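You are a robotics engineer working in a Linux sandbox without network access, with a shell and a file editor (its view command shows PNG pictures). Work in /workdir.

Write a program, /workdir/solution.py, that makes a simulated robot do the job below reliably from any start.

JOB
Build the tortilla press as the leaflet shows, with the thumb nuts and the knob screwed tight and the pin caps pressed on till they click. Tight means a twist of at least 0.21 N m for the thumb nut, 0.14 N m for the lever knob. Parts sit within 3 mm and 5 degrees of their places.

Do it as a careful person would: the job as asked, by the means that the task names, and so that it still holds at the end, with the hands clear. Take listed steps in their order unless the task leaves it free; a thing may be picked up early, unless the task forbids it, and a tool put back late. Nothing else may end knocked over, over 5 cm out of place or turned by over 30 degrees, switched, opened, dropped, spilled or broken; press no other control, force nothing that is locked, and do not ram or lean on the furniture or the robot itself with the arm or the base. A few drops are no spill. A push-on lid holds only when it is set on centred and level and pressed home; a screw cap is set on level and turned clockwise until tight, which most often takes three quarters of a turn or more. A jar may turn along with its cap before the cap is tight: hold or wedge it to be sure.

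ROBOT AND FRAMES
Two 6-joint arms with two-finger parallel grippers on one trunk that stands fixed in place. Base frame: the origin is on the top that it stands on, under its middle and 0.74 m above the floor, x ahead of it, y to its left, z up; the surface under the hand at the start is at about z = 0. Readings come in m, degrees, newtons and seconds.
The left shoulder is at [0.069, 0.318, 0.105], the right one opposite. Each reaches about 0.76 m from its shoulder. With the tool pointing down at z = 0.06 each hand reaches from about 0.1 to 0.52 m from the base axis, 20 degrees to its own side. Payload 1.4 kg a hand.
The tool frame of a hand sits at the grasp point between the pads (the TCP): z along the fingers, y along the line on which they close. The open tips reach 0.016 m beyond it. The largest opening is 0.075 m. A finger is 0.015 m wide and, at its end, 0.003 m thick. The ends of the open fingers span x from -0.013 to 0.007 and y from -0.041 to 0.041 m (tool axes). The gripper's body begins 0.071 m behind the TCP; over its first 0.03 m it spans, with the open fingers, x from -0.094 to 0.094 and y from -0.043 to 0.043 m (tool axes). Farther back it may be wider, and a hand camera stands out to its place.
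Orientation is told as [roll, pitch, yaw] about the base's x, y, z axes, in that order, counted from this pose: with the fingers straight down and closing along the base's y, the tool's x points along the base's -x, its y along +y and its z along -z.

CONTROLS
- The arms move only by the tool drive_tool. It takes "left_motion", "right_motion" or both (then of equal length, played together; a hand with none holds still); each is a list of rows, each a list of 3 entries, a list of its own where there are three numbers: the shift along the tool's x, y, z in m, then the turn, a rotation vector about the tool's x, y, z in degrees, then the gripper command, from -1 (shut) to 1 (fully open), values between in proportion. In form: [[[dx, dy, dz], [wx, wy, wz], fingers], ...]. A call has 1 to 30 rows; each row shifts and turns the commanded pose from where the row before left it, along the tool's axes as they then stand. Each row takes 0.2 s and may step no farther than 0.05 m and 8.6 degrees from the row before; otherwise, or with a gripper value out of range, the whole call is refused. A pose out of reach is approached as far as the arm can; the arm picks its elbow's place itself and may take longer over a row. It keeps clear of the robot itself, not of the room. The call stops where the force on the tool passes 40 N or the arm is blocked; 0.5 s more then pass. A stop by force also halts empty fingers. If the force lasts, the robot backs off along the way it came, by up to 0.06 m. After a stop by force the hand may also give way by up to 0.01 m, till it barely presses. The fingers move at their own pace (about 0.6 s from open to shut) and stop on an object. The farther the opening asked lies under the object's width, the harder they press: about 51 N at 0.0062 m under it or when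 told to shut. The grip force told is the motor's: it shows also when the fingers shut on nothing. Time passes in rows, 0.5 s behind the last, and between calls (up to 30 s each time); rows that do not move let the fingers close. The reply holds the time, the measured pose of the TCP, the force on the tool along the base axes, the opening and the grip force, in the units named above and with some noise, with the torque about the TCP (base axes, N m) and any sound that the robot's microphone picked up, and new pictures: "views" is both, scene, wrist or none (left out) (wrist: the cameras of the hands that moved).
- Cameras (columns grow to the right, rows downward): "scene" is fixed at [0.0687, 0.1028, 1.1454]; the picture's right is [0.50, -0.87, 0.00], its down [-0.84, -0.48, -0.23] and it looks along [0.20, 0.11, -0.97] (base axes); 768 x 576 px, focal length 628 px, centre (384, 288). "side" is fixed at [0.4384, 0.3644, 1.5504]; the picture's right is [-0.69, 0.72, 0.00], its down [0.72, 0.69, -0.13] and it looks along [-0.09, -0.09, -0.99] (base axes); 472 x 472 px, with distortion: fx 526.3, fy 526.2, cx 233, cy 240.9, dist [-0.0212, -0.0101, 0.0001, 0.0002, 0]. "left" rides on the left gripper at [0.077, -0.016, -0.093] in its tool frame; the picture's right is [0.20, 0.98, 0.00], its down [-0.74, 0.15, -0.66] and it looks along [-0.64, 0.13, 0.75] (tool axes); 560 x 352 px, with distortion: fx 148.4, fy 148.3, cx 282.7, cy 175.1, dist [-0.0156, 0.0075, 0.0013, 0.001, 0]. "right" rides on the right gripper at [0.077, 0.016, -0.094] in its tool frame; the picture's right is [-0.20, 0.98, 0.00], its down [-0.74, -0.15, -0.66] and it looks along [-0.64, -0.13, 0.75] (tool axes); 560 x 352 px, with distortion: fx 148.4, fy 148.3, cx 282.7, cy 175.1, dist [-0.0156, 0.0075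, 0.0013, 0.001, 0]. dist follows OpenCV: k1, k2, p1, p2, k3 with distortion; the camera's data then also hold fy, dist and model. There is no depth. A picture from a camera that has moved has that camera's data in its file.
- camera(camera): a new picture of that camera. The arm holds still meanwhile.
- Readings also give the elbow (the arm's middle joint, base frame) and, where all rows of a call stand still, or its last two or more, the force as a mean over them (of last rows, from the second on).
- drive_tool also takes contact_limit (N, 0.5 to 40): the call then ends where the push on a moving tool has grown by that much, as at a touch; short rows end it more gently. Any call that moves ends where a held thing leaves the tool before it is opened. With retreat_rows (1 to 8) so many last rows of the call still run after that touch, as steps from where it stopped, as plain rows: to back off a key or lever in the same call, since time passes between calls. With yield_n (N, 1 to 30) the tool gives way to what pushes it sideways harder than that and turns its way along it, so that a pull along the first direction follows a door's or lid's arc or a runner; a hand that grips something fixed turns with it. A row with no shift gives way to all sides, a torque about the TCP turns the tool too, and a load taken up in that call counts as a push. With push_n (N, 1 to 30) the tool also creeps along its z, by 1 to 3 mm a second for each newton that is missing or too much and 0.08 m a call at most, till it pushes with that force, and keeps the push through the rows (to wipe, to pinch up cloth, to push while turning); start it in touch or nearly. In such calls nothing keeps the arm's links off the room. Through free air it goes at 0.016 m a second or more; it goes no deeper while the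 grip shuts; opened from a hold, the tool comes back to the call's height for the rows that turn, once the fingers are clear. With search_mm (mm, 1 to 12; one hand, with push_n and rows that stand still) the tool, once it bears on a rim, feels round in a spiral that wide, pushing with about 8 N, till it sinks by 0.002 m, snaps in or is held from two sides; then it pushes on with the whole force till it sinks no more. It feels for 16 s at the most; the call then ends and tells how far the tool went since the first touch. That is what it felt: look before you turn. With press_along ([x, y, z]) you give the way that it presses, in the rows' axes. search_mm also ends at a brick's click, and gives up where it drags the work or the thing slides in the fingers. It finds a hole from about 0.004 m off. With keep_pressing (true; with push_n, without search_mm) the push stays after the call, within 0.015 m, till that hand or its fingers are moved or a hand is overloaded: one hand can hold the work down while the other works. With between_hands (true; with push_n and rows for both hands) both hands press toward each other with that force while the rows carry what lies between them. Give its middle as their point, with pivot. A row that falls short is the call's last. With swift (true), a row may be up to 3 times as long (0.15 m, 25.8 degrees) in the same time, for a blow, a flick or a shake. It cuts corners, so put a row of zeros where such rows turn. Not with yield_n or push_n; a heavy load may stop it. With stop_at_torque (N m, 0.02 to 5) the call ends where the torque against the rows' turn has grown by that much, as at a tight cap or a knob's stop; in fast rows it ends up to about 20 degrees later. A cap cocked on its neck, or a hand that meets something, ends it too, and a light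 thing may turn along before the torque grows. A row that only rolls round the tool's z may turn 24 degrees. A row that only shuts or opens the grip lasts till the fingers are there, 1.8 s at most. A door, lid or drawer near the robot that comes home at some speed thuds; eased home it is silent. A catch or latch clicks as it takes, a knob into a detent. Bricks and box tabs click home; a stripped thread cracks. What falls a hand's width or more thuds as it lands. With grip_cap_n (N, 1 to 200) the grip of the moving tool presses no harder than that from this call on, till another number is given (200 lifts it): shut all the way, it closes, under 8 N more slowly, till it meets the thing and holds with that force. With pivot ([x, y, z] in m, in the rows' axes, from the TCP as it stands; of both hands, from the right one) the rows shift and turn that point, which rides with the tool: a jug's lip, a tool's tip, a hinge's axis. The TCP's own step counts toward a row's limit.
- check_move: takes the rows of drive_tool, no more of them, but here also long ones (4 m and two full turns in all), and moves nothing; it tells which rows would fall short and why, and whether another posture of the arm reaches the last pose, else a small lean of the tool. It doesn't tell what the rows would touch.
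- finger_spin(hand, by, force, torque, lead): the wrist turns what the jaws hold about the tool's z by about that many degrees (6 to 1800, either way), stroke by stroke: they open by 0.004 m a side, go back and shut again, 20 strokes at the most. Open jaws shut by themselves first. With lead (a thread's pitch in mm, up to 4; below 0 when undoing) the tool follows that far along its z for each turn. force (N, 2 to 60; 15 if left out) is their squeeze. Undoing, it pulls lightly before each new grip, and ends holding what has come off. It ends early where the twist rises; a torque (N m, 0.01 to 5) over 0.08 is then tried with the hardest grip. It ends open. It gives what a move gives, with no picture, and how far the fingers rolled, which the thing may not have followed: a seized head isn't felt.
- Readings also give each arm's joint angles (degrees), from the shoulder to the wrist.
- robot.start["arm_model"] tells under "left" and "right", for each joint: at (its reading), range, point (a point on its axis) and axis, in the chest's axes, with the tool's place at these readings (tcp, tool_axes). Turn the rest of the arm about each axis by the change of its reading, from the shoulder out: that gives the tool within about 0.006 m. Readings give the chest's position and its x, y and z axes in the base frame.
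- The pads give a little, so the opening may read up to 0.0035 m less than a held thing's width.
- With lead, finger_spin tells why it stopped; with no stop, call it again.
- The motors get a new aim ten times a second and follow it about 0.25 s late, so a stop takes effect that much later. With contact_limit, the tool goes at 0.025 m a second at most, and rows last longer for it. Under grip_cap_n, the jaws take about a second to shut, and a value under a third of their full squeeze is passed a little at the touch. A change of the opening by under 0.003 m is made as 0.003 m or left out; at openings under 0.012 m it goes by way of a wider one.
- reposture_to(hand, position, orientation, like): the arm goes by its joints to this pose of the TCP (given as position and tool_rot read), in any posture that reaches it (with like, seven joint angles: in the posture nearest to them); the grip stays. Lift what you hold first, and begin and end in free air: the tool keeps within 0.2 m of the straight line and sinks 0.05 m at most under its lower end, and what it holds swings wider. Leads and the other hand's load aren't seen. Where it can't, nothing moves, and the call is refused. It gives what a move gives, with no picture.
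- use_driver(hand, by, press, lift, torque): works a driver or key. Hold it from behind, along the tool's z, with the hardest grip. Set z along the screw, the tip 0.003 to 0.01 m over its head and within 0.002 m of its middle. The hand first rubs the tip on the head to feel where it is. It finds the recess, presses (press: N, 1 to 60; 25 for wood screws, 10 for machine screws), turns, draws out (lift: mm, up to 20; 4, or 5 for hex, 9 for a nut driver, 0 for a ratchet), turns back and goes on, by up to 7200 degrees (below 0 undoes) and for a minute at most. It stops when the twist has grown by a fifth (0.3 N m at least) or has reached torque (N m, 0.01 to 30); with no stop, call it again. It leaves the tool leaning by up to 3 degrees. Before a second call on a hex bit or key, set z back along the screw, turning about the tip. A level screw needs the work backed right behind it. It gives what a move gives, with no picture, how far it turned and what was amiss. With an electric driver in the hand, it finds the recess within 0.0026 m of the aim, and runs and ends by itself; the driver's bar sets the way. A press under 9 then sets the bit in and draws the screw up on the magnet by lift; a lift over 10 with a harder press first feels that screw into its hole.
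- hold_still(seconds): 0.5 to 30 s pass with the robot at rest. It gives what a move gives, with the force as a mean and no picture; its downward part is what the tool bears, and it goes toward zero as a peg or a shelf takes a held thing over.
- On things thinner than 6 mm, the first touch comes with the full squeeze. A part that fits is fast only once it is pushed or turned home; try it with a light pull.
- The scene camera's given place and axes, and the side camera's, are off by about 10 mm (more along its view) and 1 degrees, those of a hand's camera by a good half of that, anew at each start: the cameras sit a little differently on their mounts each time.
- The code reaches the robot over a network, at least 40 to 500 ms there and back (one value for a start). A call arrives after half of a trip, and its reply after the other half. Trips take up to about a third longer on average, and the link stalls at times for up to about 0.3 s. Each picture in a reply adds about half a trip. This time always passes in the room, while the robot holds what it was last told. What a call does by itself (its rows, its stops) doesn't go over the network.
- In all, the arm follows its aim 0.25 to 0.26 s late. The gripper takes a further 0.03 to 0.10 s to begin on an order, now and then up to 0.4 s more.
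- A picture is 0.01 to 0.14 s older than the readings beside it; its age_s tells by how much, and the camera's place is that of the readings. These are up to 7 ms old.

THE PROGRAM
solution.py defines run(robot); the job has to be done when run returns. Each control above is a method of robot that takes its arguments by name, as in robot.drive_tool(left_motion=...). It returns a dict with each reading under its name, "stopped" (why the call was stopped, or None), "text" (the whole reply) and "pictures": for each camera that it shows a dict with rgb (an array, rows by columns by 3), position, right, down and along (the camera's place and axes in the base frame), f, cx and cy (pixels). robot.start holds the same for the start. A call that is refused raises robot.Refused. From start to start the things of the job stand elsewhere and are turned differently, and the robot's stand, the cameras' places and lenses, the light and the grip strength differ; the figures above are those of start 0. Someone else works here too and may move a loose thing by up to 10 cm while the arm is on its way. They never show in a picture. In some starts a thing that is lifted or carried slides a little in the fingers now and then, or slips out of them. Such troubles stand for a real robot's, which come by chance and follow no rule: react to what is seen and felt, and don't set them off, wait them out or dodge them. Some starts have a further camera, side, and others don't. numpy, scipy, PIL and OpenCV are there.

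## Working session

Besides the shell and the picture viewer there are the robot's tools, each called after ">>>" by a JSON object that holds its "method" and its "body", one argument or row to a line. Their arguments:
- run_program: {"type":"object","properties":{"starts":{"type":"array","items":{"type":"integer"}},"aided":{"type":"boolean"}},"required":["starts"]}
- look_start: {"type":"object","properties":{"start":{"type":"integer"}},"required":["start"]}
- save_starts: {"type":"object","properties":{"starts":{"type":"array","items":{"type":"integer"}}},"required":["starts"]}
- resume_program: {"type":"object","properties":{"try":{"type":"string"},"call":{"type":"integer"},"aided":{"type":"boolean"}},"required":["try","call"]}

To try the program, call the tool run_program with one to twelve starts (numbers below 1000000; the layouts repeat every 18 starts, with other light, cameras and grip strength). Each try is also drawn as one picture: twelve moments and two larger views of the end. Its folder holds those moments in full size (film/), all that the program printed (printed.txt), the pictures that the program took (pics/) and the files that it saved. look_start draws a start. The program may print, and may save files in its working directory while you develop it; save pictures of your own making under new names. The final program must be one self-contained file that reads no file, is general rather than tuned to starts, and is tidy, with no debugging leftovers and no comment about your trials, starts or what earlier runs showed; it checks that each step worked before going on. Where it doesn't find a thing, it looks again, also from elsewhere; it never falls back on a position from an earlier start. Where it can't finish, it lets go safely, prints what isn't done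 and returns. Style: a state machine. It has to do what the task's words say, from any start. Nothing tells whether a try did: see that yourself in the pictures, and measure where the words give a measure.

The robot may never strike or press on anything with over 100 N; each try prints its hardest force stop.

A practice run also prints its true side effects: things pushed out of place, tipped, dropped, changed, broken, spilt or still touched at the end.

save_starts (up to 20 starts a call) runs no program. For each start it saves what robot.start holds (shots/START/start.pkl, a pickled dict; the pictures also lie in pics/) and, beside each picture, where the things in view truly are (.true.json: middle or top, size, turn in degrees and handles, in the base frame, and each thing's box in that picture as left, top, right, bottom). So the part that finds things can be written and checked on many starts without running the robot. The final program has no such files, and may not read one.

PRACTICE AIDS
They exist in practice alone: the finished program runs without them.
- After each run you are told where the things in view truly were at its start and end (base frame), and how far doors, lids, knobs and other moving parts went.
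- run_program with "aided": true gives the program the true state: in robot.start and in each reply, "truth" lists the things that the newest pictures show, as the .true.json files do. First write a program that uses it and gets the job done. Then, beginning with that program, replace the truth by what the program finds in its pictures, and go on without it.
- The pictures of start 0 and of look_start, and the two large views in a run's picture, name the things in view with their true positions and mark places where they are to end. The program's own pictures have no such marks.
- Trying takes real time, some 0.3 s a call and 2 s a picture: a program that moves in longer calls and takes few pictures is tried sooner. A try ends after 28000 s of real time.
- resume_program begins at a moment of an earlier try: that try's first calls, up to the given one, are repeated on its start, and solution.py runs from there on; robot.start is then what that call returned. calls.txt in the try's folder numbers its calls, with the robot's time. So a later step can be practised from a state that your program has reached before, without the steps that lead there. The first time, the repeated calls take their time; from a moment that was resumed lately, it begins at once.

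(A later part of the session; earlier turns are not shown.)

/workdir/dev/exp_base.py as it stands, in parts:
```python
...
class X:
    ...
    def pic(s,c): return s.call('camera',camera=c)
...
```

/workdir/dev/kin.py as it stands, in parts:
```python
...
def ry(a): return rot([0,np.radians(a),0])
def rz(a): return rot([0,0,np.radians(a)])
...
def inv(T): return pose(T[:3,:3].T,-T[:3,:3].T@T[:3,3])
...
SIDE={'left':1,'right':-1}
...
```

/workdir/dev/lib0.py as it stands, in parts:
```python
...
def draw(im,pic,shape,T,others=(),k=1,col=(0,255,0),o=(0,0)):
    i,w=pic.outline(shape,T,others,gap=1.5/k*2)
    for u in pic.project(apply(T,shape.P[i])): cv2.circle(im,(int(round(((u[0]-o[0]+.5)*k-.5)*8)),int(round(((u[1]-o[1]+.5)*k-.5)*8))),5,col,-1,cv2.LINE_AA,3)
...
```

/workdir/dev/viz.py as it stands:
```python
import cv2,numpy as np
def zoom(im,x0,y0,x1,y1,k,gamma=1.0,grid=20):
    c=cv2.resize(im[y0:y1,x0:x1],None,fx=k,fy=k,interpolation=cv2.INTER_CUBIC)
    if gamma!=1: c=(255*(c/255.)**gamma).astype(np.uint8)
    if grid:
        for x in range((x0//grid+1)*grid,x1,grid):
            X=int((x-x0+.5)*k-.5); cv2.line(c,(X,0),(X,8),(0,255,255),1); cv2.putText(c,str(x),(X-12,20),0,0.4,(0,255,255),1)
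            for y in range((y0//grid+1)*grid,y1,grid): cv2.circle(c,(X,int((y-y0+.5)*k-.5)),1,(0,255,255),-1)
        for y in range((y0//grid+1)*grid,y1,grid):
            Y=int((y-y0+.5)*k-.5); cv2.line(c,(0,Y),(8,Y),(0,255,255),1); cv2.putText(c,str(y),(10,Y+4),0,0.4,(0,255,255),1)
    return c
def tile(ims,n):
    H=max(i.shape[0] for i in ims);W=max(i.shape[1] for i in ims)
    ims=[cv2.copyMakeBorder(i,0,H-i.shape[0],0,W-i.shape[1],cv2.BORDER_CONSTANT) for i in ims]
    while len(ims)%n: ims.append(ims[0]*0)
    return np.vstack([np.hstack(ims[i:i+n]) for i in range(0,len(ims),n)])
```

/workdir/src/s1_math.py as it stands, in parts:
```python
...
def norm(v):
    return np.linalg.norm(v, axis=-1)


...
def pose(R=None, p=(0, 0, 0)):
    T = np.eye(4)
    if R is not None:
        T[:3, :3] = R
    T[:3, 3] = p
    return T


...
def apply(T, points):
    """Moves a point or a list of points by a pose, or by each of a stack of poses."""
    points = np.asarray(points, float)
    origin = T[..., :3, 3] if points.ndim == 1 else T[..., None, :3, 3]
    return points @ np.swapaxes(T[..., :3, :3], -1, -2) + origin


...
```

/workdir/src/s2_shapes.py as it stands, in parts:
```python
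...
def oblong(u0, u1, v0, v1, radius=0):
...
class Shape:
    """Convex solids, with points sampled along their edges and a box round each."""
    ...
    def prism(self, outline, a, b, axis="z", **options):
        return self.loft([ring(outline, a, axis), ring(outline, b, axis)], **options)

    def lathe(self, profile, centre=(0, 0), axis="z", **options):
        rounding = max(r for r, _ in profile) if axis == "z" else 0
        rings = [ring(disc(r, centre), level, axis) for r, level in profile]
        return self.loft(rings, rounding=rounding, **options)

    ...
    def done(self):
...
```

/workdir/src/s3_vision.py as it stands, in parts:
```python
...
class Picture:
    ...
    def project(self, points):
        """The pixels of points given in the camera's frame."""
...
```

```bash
    points = apply(T, shape.points[chosen])
    motion = picture.motion(points, picture.across(points, shape.tangents[chosen] @ T[:3, :3].T))
    root = np.linalg.cholesky(prior)
    _, pixels, axes = np.linalg.svd(motion @ adjoint(T) @ root / np.sqrt(len(chosen)), False)
    if pixels[0] < 1.5:
        return [np.zeros(6)]
    for blur in (2, 3, 4, 6, 8, 12):
        counts = np.floor(3.2 * pixels / blur / 0.9).astype(int)
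        if np.prod(2 * counts + 1) < 9000:
            break
    trials = grid(*(np.arange(-n, n + 1) * 0.9 * blur / max(p, 1e-3) for n, p in zip(counts, pixels)))
    trials = trials[norm(trials) < 3.8]
    offsets = trials @ axes @ root.T
    scores = picture.rough_scores(shape.points[chosen], shape.tangents[chosen], T @ twist(offsets), blur)
    scores -= 0.003 * norm(trials) ** 2
    guesses = []
    while len(guesses) < 3 and scores.max() > -1:
        best = scores.argmax()
        guesses.append(offsets[best])
        scores[norm((trials - trials[best]) * pixels) < 2 * blur] = -9
    return guesses


def fit_shape(picture, shape, T, prior, hidden):
    """The best fit of a shape near T, or None where too little of it is in view."""
    guesses = first_guesses(picture, shape, T, prior, hidden)
    fits = [refine(picture, shape, T, prior, hidden, guess) for guess in guesses]
    return max(filter(None, fits), default=None,
               key=lambda fit: fit.score - 0.004 * fit.offset @ np.linalg.solve(prior, fit.offset))


E
cat > s4_belief.py <<'E'
# ---------------------------------------------------------------------------------------------
# What is believed: a tree of frames under one Kalman filter
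# ---------------------------------------------------------------------------------------------

class Belief:
    def __init__(self):
        self.frames = []
        self.covariance = np.zeros((0, 0))

    def add(self, frame, covariance):
        """Makes room for a frame's errors and tells where they stand in the state."""
        old = len(self.covariance)
        self.covariance = np.pad(self.covariance, (0, len(covariance)))
        self.covariance[old:, old:] = covariance
        self.frames.append(frame)
        return slice(old, old + len(covariance))

    def relation(self, viewer, frame):
        """The pose of frame in viewer, its Jacobian by the state, and its covariance."""
        T = inv(viewer.pose) @ frame.pose
        A = frame.jacobian() - adjoint(inv(T)) @ viewer.jacobian()
        return T, A, A @ self.covariance @ A.T + spread(0.1, 0.04)

    def absorb(self, viewer, frame, offset, information):
        """Takes in a fit of frame as seen from viewer."""
        T, A, before = self.relation(viewer, frame)
        gain = np.linalg.solve(before, A @ self.covariance).T
        after = np.linalg.inv(np.linalg.inv(before) + information)
        goal = T @ twist(A @ gain @ offset)
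        for _ in range(2):
            errors = gain @ offset
            for each in self.frames:
                each.correct(errors[each.span])
            offset = untwist(inv(frame.pose) @ viewer.pose @ goal)
        self.covariance -= gain @ (before - after) @ gain.T
        self.covariance = (self.covariance + self.covariance.T) / 2


class Frame:
    """A frame whose pose in its parent, or in the room, is estimated."""

    def __init__(self, belief, parent, local, covariance):
        self.belief, self.parent, self.local = belief, parent, local
        self.span = belief.add(self, covariance)

    @property
    def pose(self):
        return self.local if self.parent is None else self.parent.pose @ self.local

    def own_jacobian(self):
        return np.eye(6)

    def jacobian(self):
        if self.parent is None:
            J = np.zeros((6, len(self.belief.covariance)))
        else:
            J = adjoint(inv(self.local)) @ self.parent.jacobian()
        J[:, self.span] += self.own_jacobian()
        return J

    def correct(self, error):
        self.local = self.local @ twist(error)

    def blur(self, covariance, keep=1.0):
        """Keeps a share of the frame's present error and adds a fresh one."""
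        P = self.belief.covariance
        P[self.span] *= keep
        P[:, self.span] *= keep
        P[self.span, self.span] += covariance

    def put(self, parent, local, covariance):
        """Sets the frame anew, forgetting where it was."""
        self.parent, self.local = parent, local
        self.blur(covariance, keep=0)

    def hand_to(self, parent):
        """Changes the parent and keeps the pose."""
        J, T = self.jacobian(), self.pose
        self.parent, self.local = parent, T if parent is None else inv(parent.pose) @ T
        if parent is not None:
            J -= adjoint(inv(self.local)) @ parent.jacobian()
        P = self.belief.covariance
        P[self.span] = J @ P
        P[:, self.span] = P @ J.T


class Thing(Frame):
    def __init__(self, belief, kind, local, covariance):
        super().__init__(belief, None, local, covariance)
        self.kind = kind

    @property
    def shape(self):
        return SHAPES[self.kind]

    @property
    def centre(self):
        return apply(self.pose, self.shape.middle)


E
cat > s5_arm.py <<'E'
# ---------------------------------------------------------------------------------------------
# The arms. Joint angles are the six that move, counted alike for both arms.
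# ---------------------------------------------------------------------------------------------

SIDES = {"left": 1, "right": -1}
DOWN = np.diag([-1.0, 1.0, -1.0, 1.0])
JOINT_AXES = (2, 1, 1, 1, 2, 0)
LINKS = (shift(), shift(0.02), shift(z=0.264), shift(0.245, 0, 0.06), shift(0.074), shift())
FLANGE = shift(0.1663, 0, -0.044) @ turn(1, 90)
UPPER_ARM, FOREARM, FOREARM_ANGLE = 0.264, np.hypot(0.245, 0.06), np.arctan2(0.06, 0.245)
LINK_MASSES = ((1, (0, 0, 0.132), 1.2), (2, (0.12, 0, 0.05), 0.9), (3, (0.06, 0, 0.04), 0.45),
               (4, (0.02, 0, 0), 0.35), (6, (-0.035, 0, -0.1), 0.7))
SAG_PER_NM = np.array([0, 0.05, 0.05, 0.45, 0.9, 0.2])
SWIVEL_PLAY = 0.11
CAMERA_AXES = np.array([[0.2024, 0.9793, 0], [-0.7387, 0.1523, -0.6566], [-0.643, 0.1324, 0.7544]])
FULL_OPENING = 0.075
PART_MASSES = {"plate": 0.5, "lever": 0.12, "fork": 0.15, "hinge": 0.12}

# Balls that cover the arm, as (x, y, z, radius) in a link's frame, and those of one finger (mm).
LINK_BALLS = {
    1: [(0, 0, z, 0.05) for z in (0.06, 0.12, 0.18, 0.23)],
    2: [(0, 0, 0, 0.06), (0, 0, 0.055, 0.055)] + [(x, 0, 0.06, 0.045) for x in (0.06, 0.11, 0.16, 0.21)],
    3: [(0, 0, 0, 0.048), (0.03, 0, 0.06, 0.038), (0.074, 0, 0.04, 0.04), (0.074, 0, 0.075, 0.043)],
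}
FINGER_BALLS = np.array([
    (x, r, z, r) for z, r, back, count in ((14.4, 1.5, -6.5, 3), (8, 2.1, -11.5, 4), (2, 2.6, -17, 4),
                                           (-5, 3.2, -23.5, 4), (-13, 4, -31, 4), (-23, 6, -41, 4),
                                           (-34, 8.5, -52, 3), (-47, 12, -66, 3), (-62, 12.7, -80, 3))
    for x in np.linspace(back + r, 6.2 - r, count)]) * MM
PALM_BALLS = np.array(
    [(x, y, -86, 16) for x in (-72, -51, -30, -9) for y in (-31, -10, 10, 31)]
    + [(x, y, z, 4) for x in (-85, 4) for y in (-44, 44) for z in (-75, -97)]
    + [(-44, 0, z, 34) for z in (-110, -135, -160, -185)]) * MM


def chain(q):
    """The frames of the six links and of the tool in the arm's foot; q may be a stack."""
    q = np.asarray(q, float)
    frames, T = [], np.eye(4)
    for i, (link, axis) in enumerate(zip(LINKS, JOINT_AXES)):
        T = T @ link @ turn(axis, q[..., i])
        frames.append(T)
    return frames + [T @ FLANGE]


def shoulder_and_elbow(out, up):
    """The two angles (radians) that bring the forearm's end there; NaN where it is too far."""
    far = np.hypot(out, up)
    with np.errstate(invalid="ignore"):
        shoulder = np.arccos((UPPER_ARM ** 2 + far ** 2 - FOREARM ** 2) / (2 * UPPER_ARM * far))
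        elbow = np.arccos((UPPER_ARM ** 2 + FOREARM ** 2 - far ** 2) / (2 * UPPER_ARM * FOREARM))
    return np.arctan2(out, up) - shoulder, np.pi / 2 - elbow + FOREARM_ANGLE


def unchain(T):
    """The joint angles for tool poses given in the arm's foot."""
    wrist = T @ inv(FLANGE)
    x, y, z = np.moveaxis(wrist[..., :3, 3], -1, 0)
    swivel = np.arctan2(y, x)
    M = turn(2, -swivel / DEG) @ wrist
    pitch = np.arctan2(-M[..., 2, 0], M[..., 0, 0])
    pitch = np.where(pitch < -np.pi / 2, pitch + 2 * np.pi, pitch)
    shoulder, elbow = shoulder_and_elbow(np.hypot(x, y) - 0.02 - 0.074 * np.cos(pitch),
                                         z + 0.074 * np.sin(pitch))
    return np.stack([swivel, shoulder, elbow, pitch - shoulder - elbow,
                     np.arcsin(np.clip(M[..., 1, 0], -1, 1)),
                     np.arctan2(-M[..., 1, 2], M[..., 1, 1])], -1) / DEG


def body_jacobian(q):
    """The tool's twist, in its own axes, for a degree of each joint."""
    *links, tool = chain(q)
    columns = [adjoint(inv(tool) @ link)[:, 3 + axis] for link, axis in zip(links, JOINT_AXES)]
    return np.array(columns).T * DEG


def gravity_torques(q, load):
    frames = chain(q)
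    torques = np.zeros(np.shape(q))
    for link, centre, mass in LINK_MASSES + ((6, (0, 0, 0.02), load),):
        point = apply(frames[link], centre)
        for joint in range(1, min(link + 1, 6)):
            lever, axis = point - frames[joint][..., :3, 3], frames[joint][..., :3, JOINT_AXES[joint]]
            torques[..., joint] += 9.81 * mass * (lever[..., 0] * axis[..., 1] - lever[..., 1] * axis[..., 0])
    return torques


class Joints(Frame):
    """The tool in the arm's foot: the read angles plus their offsets, sag and gear play."""

    def __init__(self, belief, foot, q):
        self.offsets, self.sag = np.zeros(6), SAG_PER_NM.copy()
        self.q, self.play, self.load = q, 0.0, 0.0
        deviations = np.r_[0.5, 1, 1.5, 2.5, 2, 3.5, SAG_PER_NM * 0.3 + 0.005]
        super().__init__(belief, foot, chain(q)[-1], np.diag(deviations ** 2))

    def bend(self, q):
        return self.offsets + self.sag * gravity_torques(q, self.load) + np.eye(6)[0] * self.play

    def own_jacobian(self):
        J = body_jacobian(self.q + self.bend(self.q))
        return np.c_[J, J * gravity_torques(self.q, self.load)]

    def correct(self, error):
        self.offsets, self.sag = self.offsets + error[:6], self.sag + error[6:]
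        self.move_to(self.q)

    def move_to(self, q):
        self.play = np.clip(self.play - (q[0] - self.q[0]), -SWIVEL_PLAY, SWIVEL_PLAY)
        self.q = q
        self.local = chain(q + self.bend(q))[-1]


class Arm:
    def __init__(self, belief, name, reply):
        self.name, self.side = name, SIDES[name]
        self.mount = shift(0.06, 0.3 * self.side, 0.105)
        self.low = np.array([-160.5 - 12.5 * self.side, -88, -68, -88, -88, -118])
        self.high = np.array([160.5 - 12.5 * self.side, 118, 85, 88, 88, 118])
        self.aim = self.read_angles(reply)
        self.foot = Frame(belief, None, self.mount, spread((7, 7, 3), (0.7, 0.7, 0.5)))
        self.joints = Joints(belief, self.foot, self.aim)
        self.tool = Frame(belief, self.joints, shift(), spread((0.2, 0.2, 0.4), 0.08))
        self.hand = Frame(belief, self.tool, shift(), spread(0.4, 0.12))
        axes = CAMERA_AXES * np.array([[self.side, 1, 1], [1, self.side, 1], [1, self.side, 1]])
        seat = pose(Rotation.from_matrix(axes.T).as_matrix(), (0.0777, -0.016 * self.side, -0.0943))
        self.camera = Frame(belief, self.hand, seat, spread((3.5, 4.5, 9), 0.4))
        self.opening = self.width = reply[name + "_width"]
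        self.held = None
        self.aim_known = False

    @property
    def q(self):
        return self.joints.q

    def read_angles(self, reply):
        roll, pitch, yaw = reply[self.name + "_tool_rot"]
        T = shift(*reply[self.name + "_position"]) @ turn(2, yaw) @ turn(1, pitch) @ turn(0, roll) @ DOWN
        q = unchain(inv(self.mount) @ T)
        if not np.isfinite(q).all():
            a, s = reply[self.name + "_joint angles"], -self.side
            q = np.array([s * a[0], a[1], a[3] - 90, a[4], -s * (a[5] - 90), s * a[6]])
        return q

    def take_reading(self, reply):
        q = self.read_angles(reply)
        moved = np.abs(q - self.q)
        self.width = reply[self.name + "_width"]
        self.joints.move_to(q)
        if moved.max() > 0.12:
            keep = np.exp(-moved.max() / 15 - 0.03)
            swivel = body_jacobian(q)[:, 0] * min(moved[0], 0.06)
            self.hand.local = twist(untwist(self.hand.local) * keep)
            self.hand.blur(spread(0.4, 0.12) * (1 - keep ** 2) + np.outer(swivel, swivel) * keep, keep)

    def as_read(self, q):
        """The tool pose that the robot reads, and is told, for joint angles."""
        return self.mount @ chain(q)[-1]

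    def frames(self, q):
        """Where the links and the hand truly are at read joint angles."""
        frames = [self.foot.pose @ T for T in chain(q + self.joints.bend(q))]
        return frames[:-1] + [frames[-1] @ self.tool.local @ self.hand.local]

    def solve(self, T):
        """The read joint angles that put the hand truly at T; NaN where it is out of reach."""
        true = unchain(inv(self.foot.pose) @ T @ inv(self.tool.local @ self.hand.local))
        return true - self.joints.bend(true - self.joints.offsets)

    def slack(self, q):
        """How many degrees the joints stay inside their limits."""
        return np.nan_to_num(np.minimum(q - self.low, self.high - q).min(-1), nan=-99)

    def hand_balls(self, opening):
        lens = self.camera.local[:3, 3] - self.camera.local[:3, 2] * 0.011
        stalk = [np.r_[lens + share * ((-0.044, 0, -0.12) - lens), 0.009] for share in (0.22, 0.4, 0.58)]
        finger = FINGER_BALLS + (0, opening / 2, 0, 0)
        return np.vstack([finger, finger * (1, -1, 1, 1), PALM_BALLS, np.r_[lens, 0.024], stalk])

    def balls(self, q, opening):
        """Centres and radii of the balls that cover the arm; the links' come first."""
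        frames = self.frames(q)
        groups = [(frames[i], np.array(balls)) for i, balls in LINK_BALLS.items()]
        groups.append((frames[-1], self.hand_balls(opening)))
        return (np.concatenate([apply(T, balls[:, :3]) for T, balls in groups], -2),
                np.concatenate([balls[:, 3] for _, balls in groups]))


E
cd ../dev; python - <<'E'
import glob
for f in sorted(glob.glob('/workdir/src/s[1-5]*.py')): exec(open(f).read())
import pickle,time
d=pickle.load(open('../shots/3/start.pkl','rb')); b=Belief()
for h in SIDES:
    a=Arm(b,h,d); print(a.q,d[h+'_joint angles'],a.solve(a.hand.pose)-a.q); p=Picture(d['pictures'][h]); print(untwist(inv(a.camera.pose)@p.stated_pose))
    t=time.time(); T,A,S=b.relation(a.camera,a.hand); f=fit_shape(p,draw_finger_lines(a.side,a.width),T,S,lambda P:np.zeros(len(P),bool)); print(f.score,f.size,time.time()-t); b.absorb(a.camera,a.hand,f.offset,f.information)
    print(untwist(inv(pickle.load(open('mounts.pkl','rb'))[3,h])@a.camera.local).round(4), np.sqrt(np.diag(b.covariance)[a.camera.span]).round(4))
print({k:(len(s.points),len(s.skeleton)) for k,s in SHAPES.items()})
import json; print(json.load(open(glob.glob('../shots/4/pics/*scene.true.json')[0]))[-2:])
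E
grep -l leaflet ../shots/*/pics/*.true.json | head -20
```

```text
[ -0.4219867   25.79861569 -16.23799661  81.23752584  -0.20727967
  -0.52193923] [0.4, 25.7, 0.0, 73.9, 81.2, 89.8, 0.5] [-5.55111512e-17 -4.14717892e-01 -2.45649506e-01 -4.19231481e-02
 -2.21242688e-03 -4.31423401e-05]
[ 0.00024811 -0.00069133  0.00128911  0.00015828 -0.00063305  0.00071936]
0.6440023955366462 284.69483831262494 0.09746289253234863
[ 0.0001 -0.0001  0.0002 -0.0008 -0.0007  0.0012] [0.0007 0.0005 0.0005 0.0045 0.0048 0.0036]
[  0.24544631  26.31688824 -17.80088111  83.28154966   0.4108434
   0.34528472] [0.3, 26.3, 0.0, 72.3, 83.2, 89.6, 0.4] [-2.77555756e-17 -4.15995700e-01 -2.43770531e-01 -2.97307395e-02
  3.71466536e-03  8.62499859e-05]
[ 0.0016123   0.00012446  0.00023608 -0.00013749 -0.00185399  0.00174555]
0.6442508381205266 298.815366618876 0.06635165214538574
[-0.      0.0003  0.      0.0036  0.     -0.0005] [0.0007 0.0005 0.0004 0.0045 0.0048 0.0032]
{'base': (2136, 204), 'fork': (1308, 56), 'hinge': (1144, 48), 'plate': (2028, 170), 'lever': (1388, 86), 'pad': (536, 36), 'nut': (420, 45), 'knob': (1128, 65), 'pin': (1096, 21), 'cap': (216, 44), 'rest': (400, 34)}Traceback (most recent call last):
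  File "<stdin>", line 10, in <module>
KeyError: slice(-2, None, None)
```

```bash
cd /workdir/dev; export OMP_NUM_THREADS=1 OPENBLAS_NUM_THREADS=1; sed -i 's/        super().__init__(belief, foot, chain(q)\[-1\], np.diag(deviations \*\* 2))/        super().__init__(belief, foot, None, np.diag(deviations ** 2))\n        self.move_to(q)/' ../src/s5_arm.py; cat > t_lf.py <<'E'
from lib0 import *
O=pickle.load(open('cams2.pkl','rb'))
LF={}
for o in O:
    for t in o['r']['truth']:
        if 'leaflet' in t['name']: LF[o['s']]=t
print(LF)
def board(t,tilt=27):
    return pose(rz(t['yaw']+90),t['centre'])@pose(None,(-0.0965,0,-t['centre'][2]))@pose(ry(tilt))
B=Shape(4).prism(oblong(0,3,-210,210),0,297).done()
pole=Shape(3).lathe([(50,0),(50,12)]).lathe([(15,12),(15,600)]).done()
foot=Shape(3).prism(oblong(-36,36,-100,100),0,10).lathe([(45,10),(45,60)]).done()
ims=[]
def vis(o,p):
    X=apply(inv(o['C']),[p]); u=Picture.project(PP,X)[0]; return X[0,2]>0.05 and 20<u[0]<540 and 20<u[1]<240 and not(200<u[0]<400 and u[1]>170), np.linalg.norm(X)
PP=Picture(O[0]['pic'])
for p,n in ((lambda o:np.array(LF[o['s']]['centre'])-[0.05,0,0.05],2),(lambda o:(0,0,0.03),2),(lambda o:(0.06,0.3*SIDE[o['h']],0.03),2)):
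    c=sorted([(vis(o,p(o))[1],i) for i,o in enumerate(O) if vis(o,p(o))[0]])
    for _,i in c[:n*3:3]:
        o=O[i]; pic=Picture(o['pic']); im=zoom(pic.rgb,0,0,560,352,1.6,0.7,0); V=inv(o['C'])
        draw(im,pic,B,V@board(LF[o['s']]),k=1.6); draw(im,pic,pole,V,k=1.6)
        for y in (0.3,-0.3): draw(im,pic,foot,V@pose(None,(0.06,y,0)),k=1.6)
        ims.append(im)
cv2.imwrite('../tmp/a.png',tile(ims,2)[...,::-1])
E
python t_lf.py
```

```text
{4: {'name': 'tortilla press leaflet', 'centre': [0.625, 0.03, 0.133], 'size': [0.42, 0.193, 0.265], 'yaw': -89.0, 'tilt': 0, 'foot_top_z': [0.0, 0.265]}}Traceback (most recent call last):
  File "/workdir/dev/t_lf.py", line 18, in <module>
    c=sorted([(vis(o,p(o))[1],i) for i,o in enumerate(O) if vis(o,p(o))[0]])
                                                                  ~^^^
  File "/workdir/dev/t_lf.py", line 17, in <lambda>
    for p,n in ((lambda o:np.array(LF[o['s']]['centre'])-[0.05,0,0.05],2),(lambda o:(0,0,0.03),2),(lambda o:(0.06,0.3*SIDE[o['h']],0.03),2)):
                                   ~~^^^^^^^^
KeyError: 13
```

View /workdir/tmp/a.png

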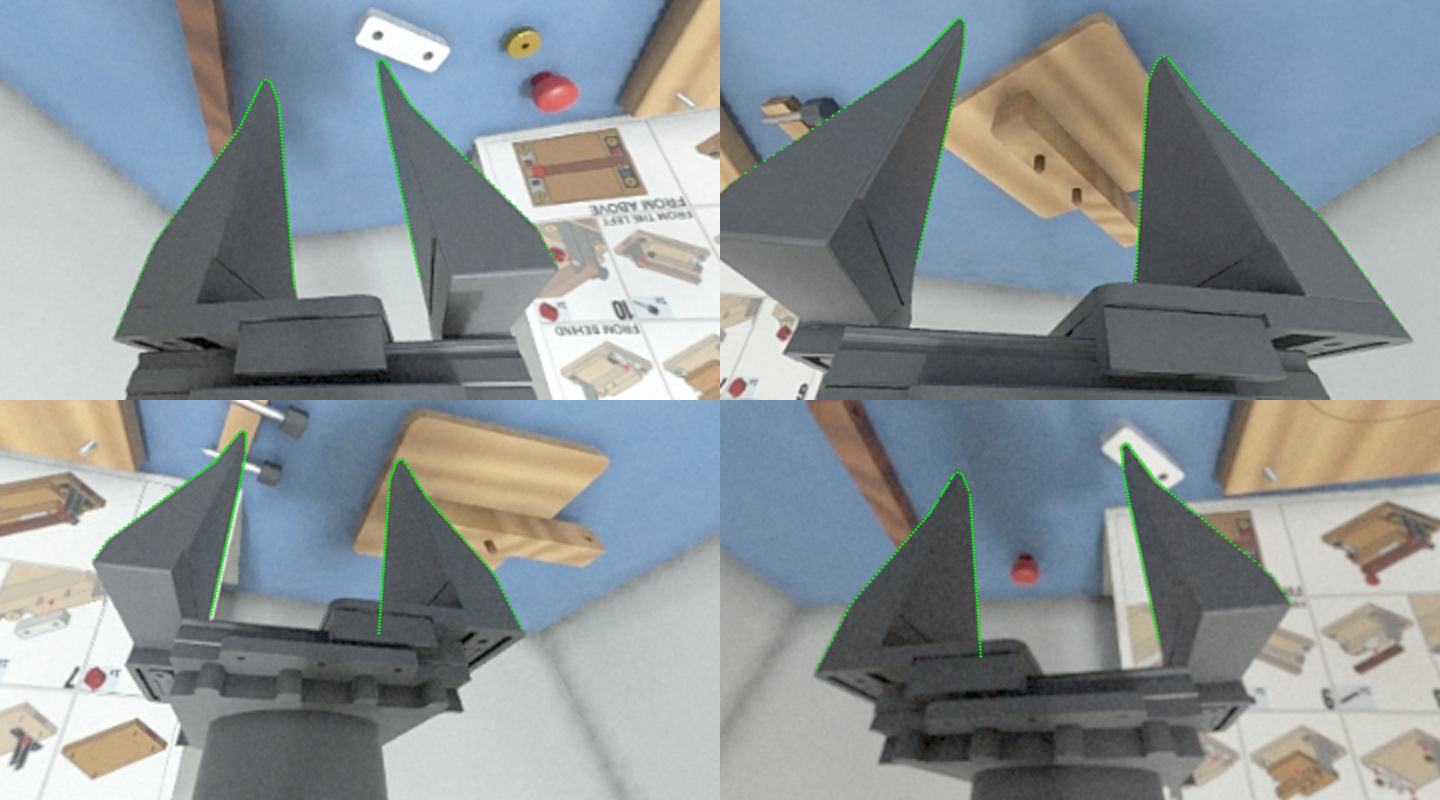

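```bash
cd /workdir; ls; ls src dev runs; wc -l src/*.py
```

```text
dev
pics
runs
shots
solution.py
src
start0
tmp
dev:
cams.pkl
cams2.pkl
e1.py
e2.py
e2b.py
e3.py
e4.py
e4b.py
e5.py
e6.py
exp_base.py
fit.py
geo.py
kin.py
lib0.py
mounts.pkl
mounts0.pkl
par.json
par0.json
par1.json
par_ba.json
parts_p.py
plan0.py
t_ba.py
t_ba_f.py
t_cam.py
t_crop.py
t_fing.py
t_k1.py
t_k2.py
t_kin0.py
t_lf.py
t_m.py
t_m2.py
t_map.py
t_ov.py
t_ov2.py
t_v.py
t_x.py
viz.py

runs:
002_start4
003_start4
004_start4
005_start4
006_start4
007_start13
007_start4
008_start13
008_start4
009_start13
009_start4
009_start7
010_start13

src:
s1_math.py
s2_shapes.py
s3_vision.py
s4_belief.py
s5_arm.py
  123 src/s1_math.py
  254 src/s2_shapes.py
  192 src/s3_vision.py
  100 src/s4_belief.py
  189 src/s5_arm.py
  858 total
```

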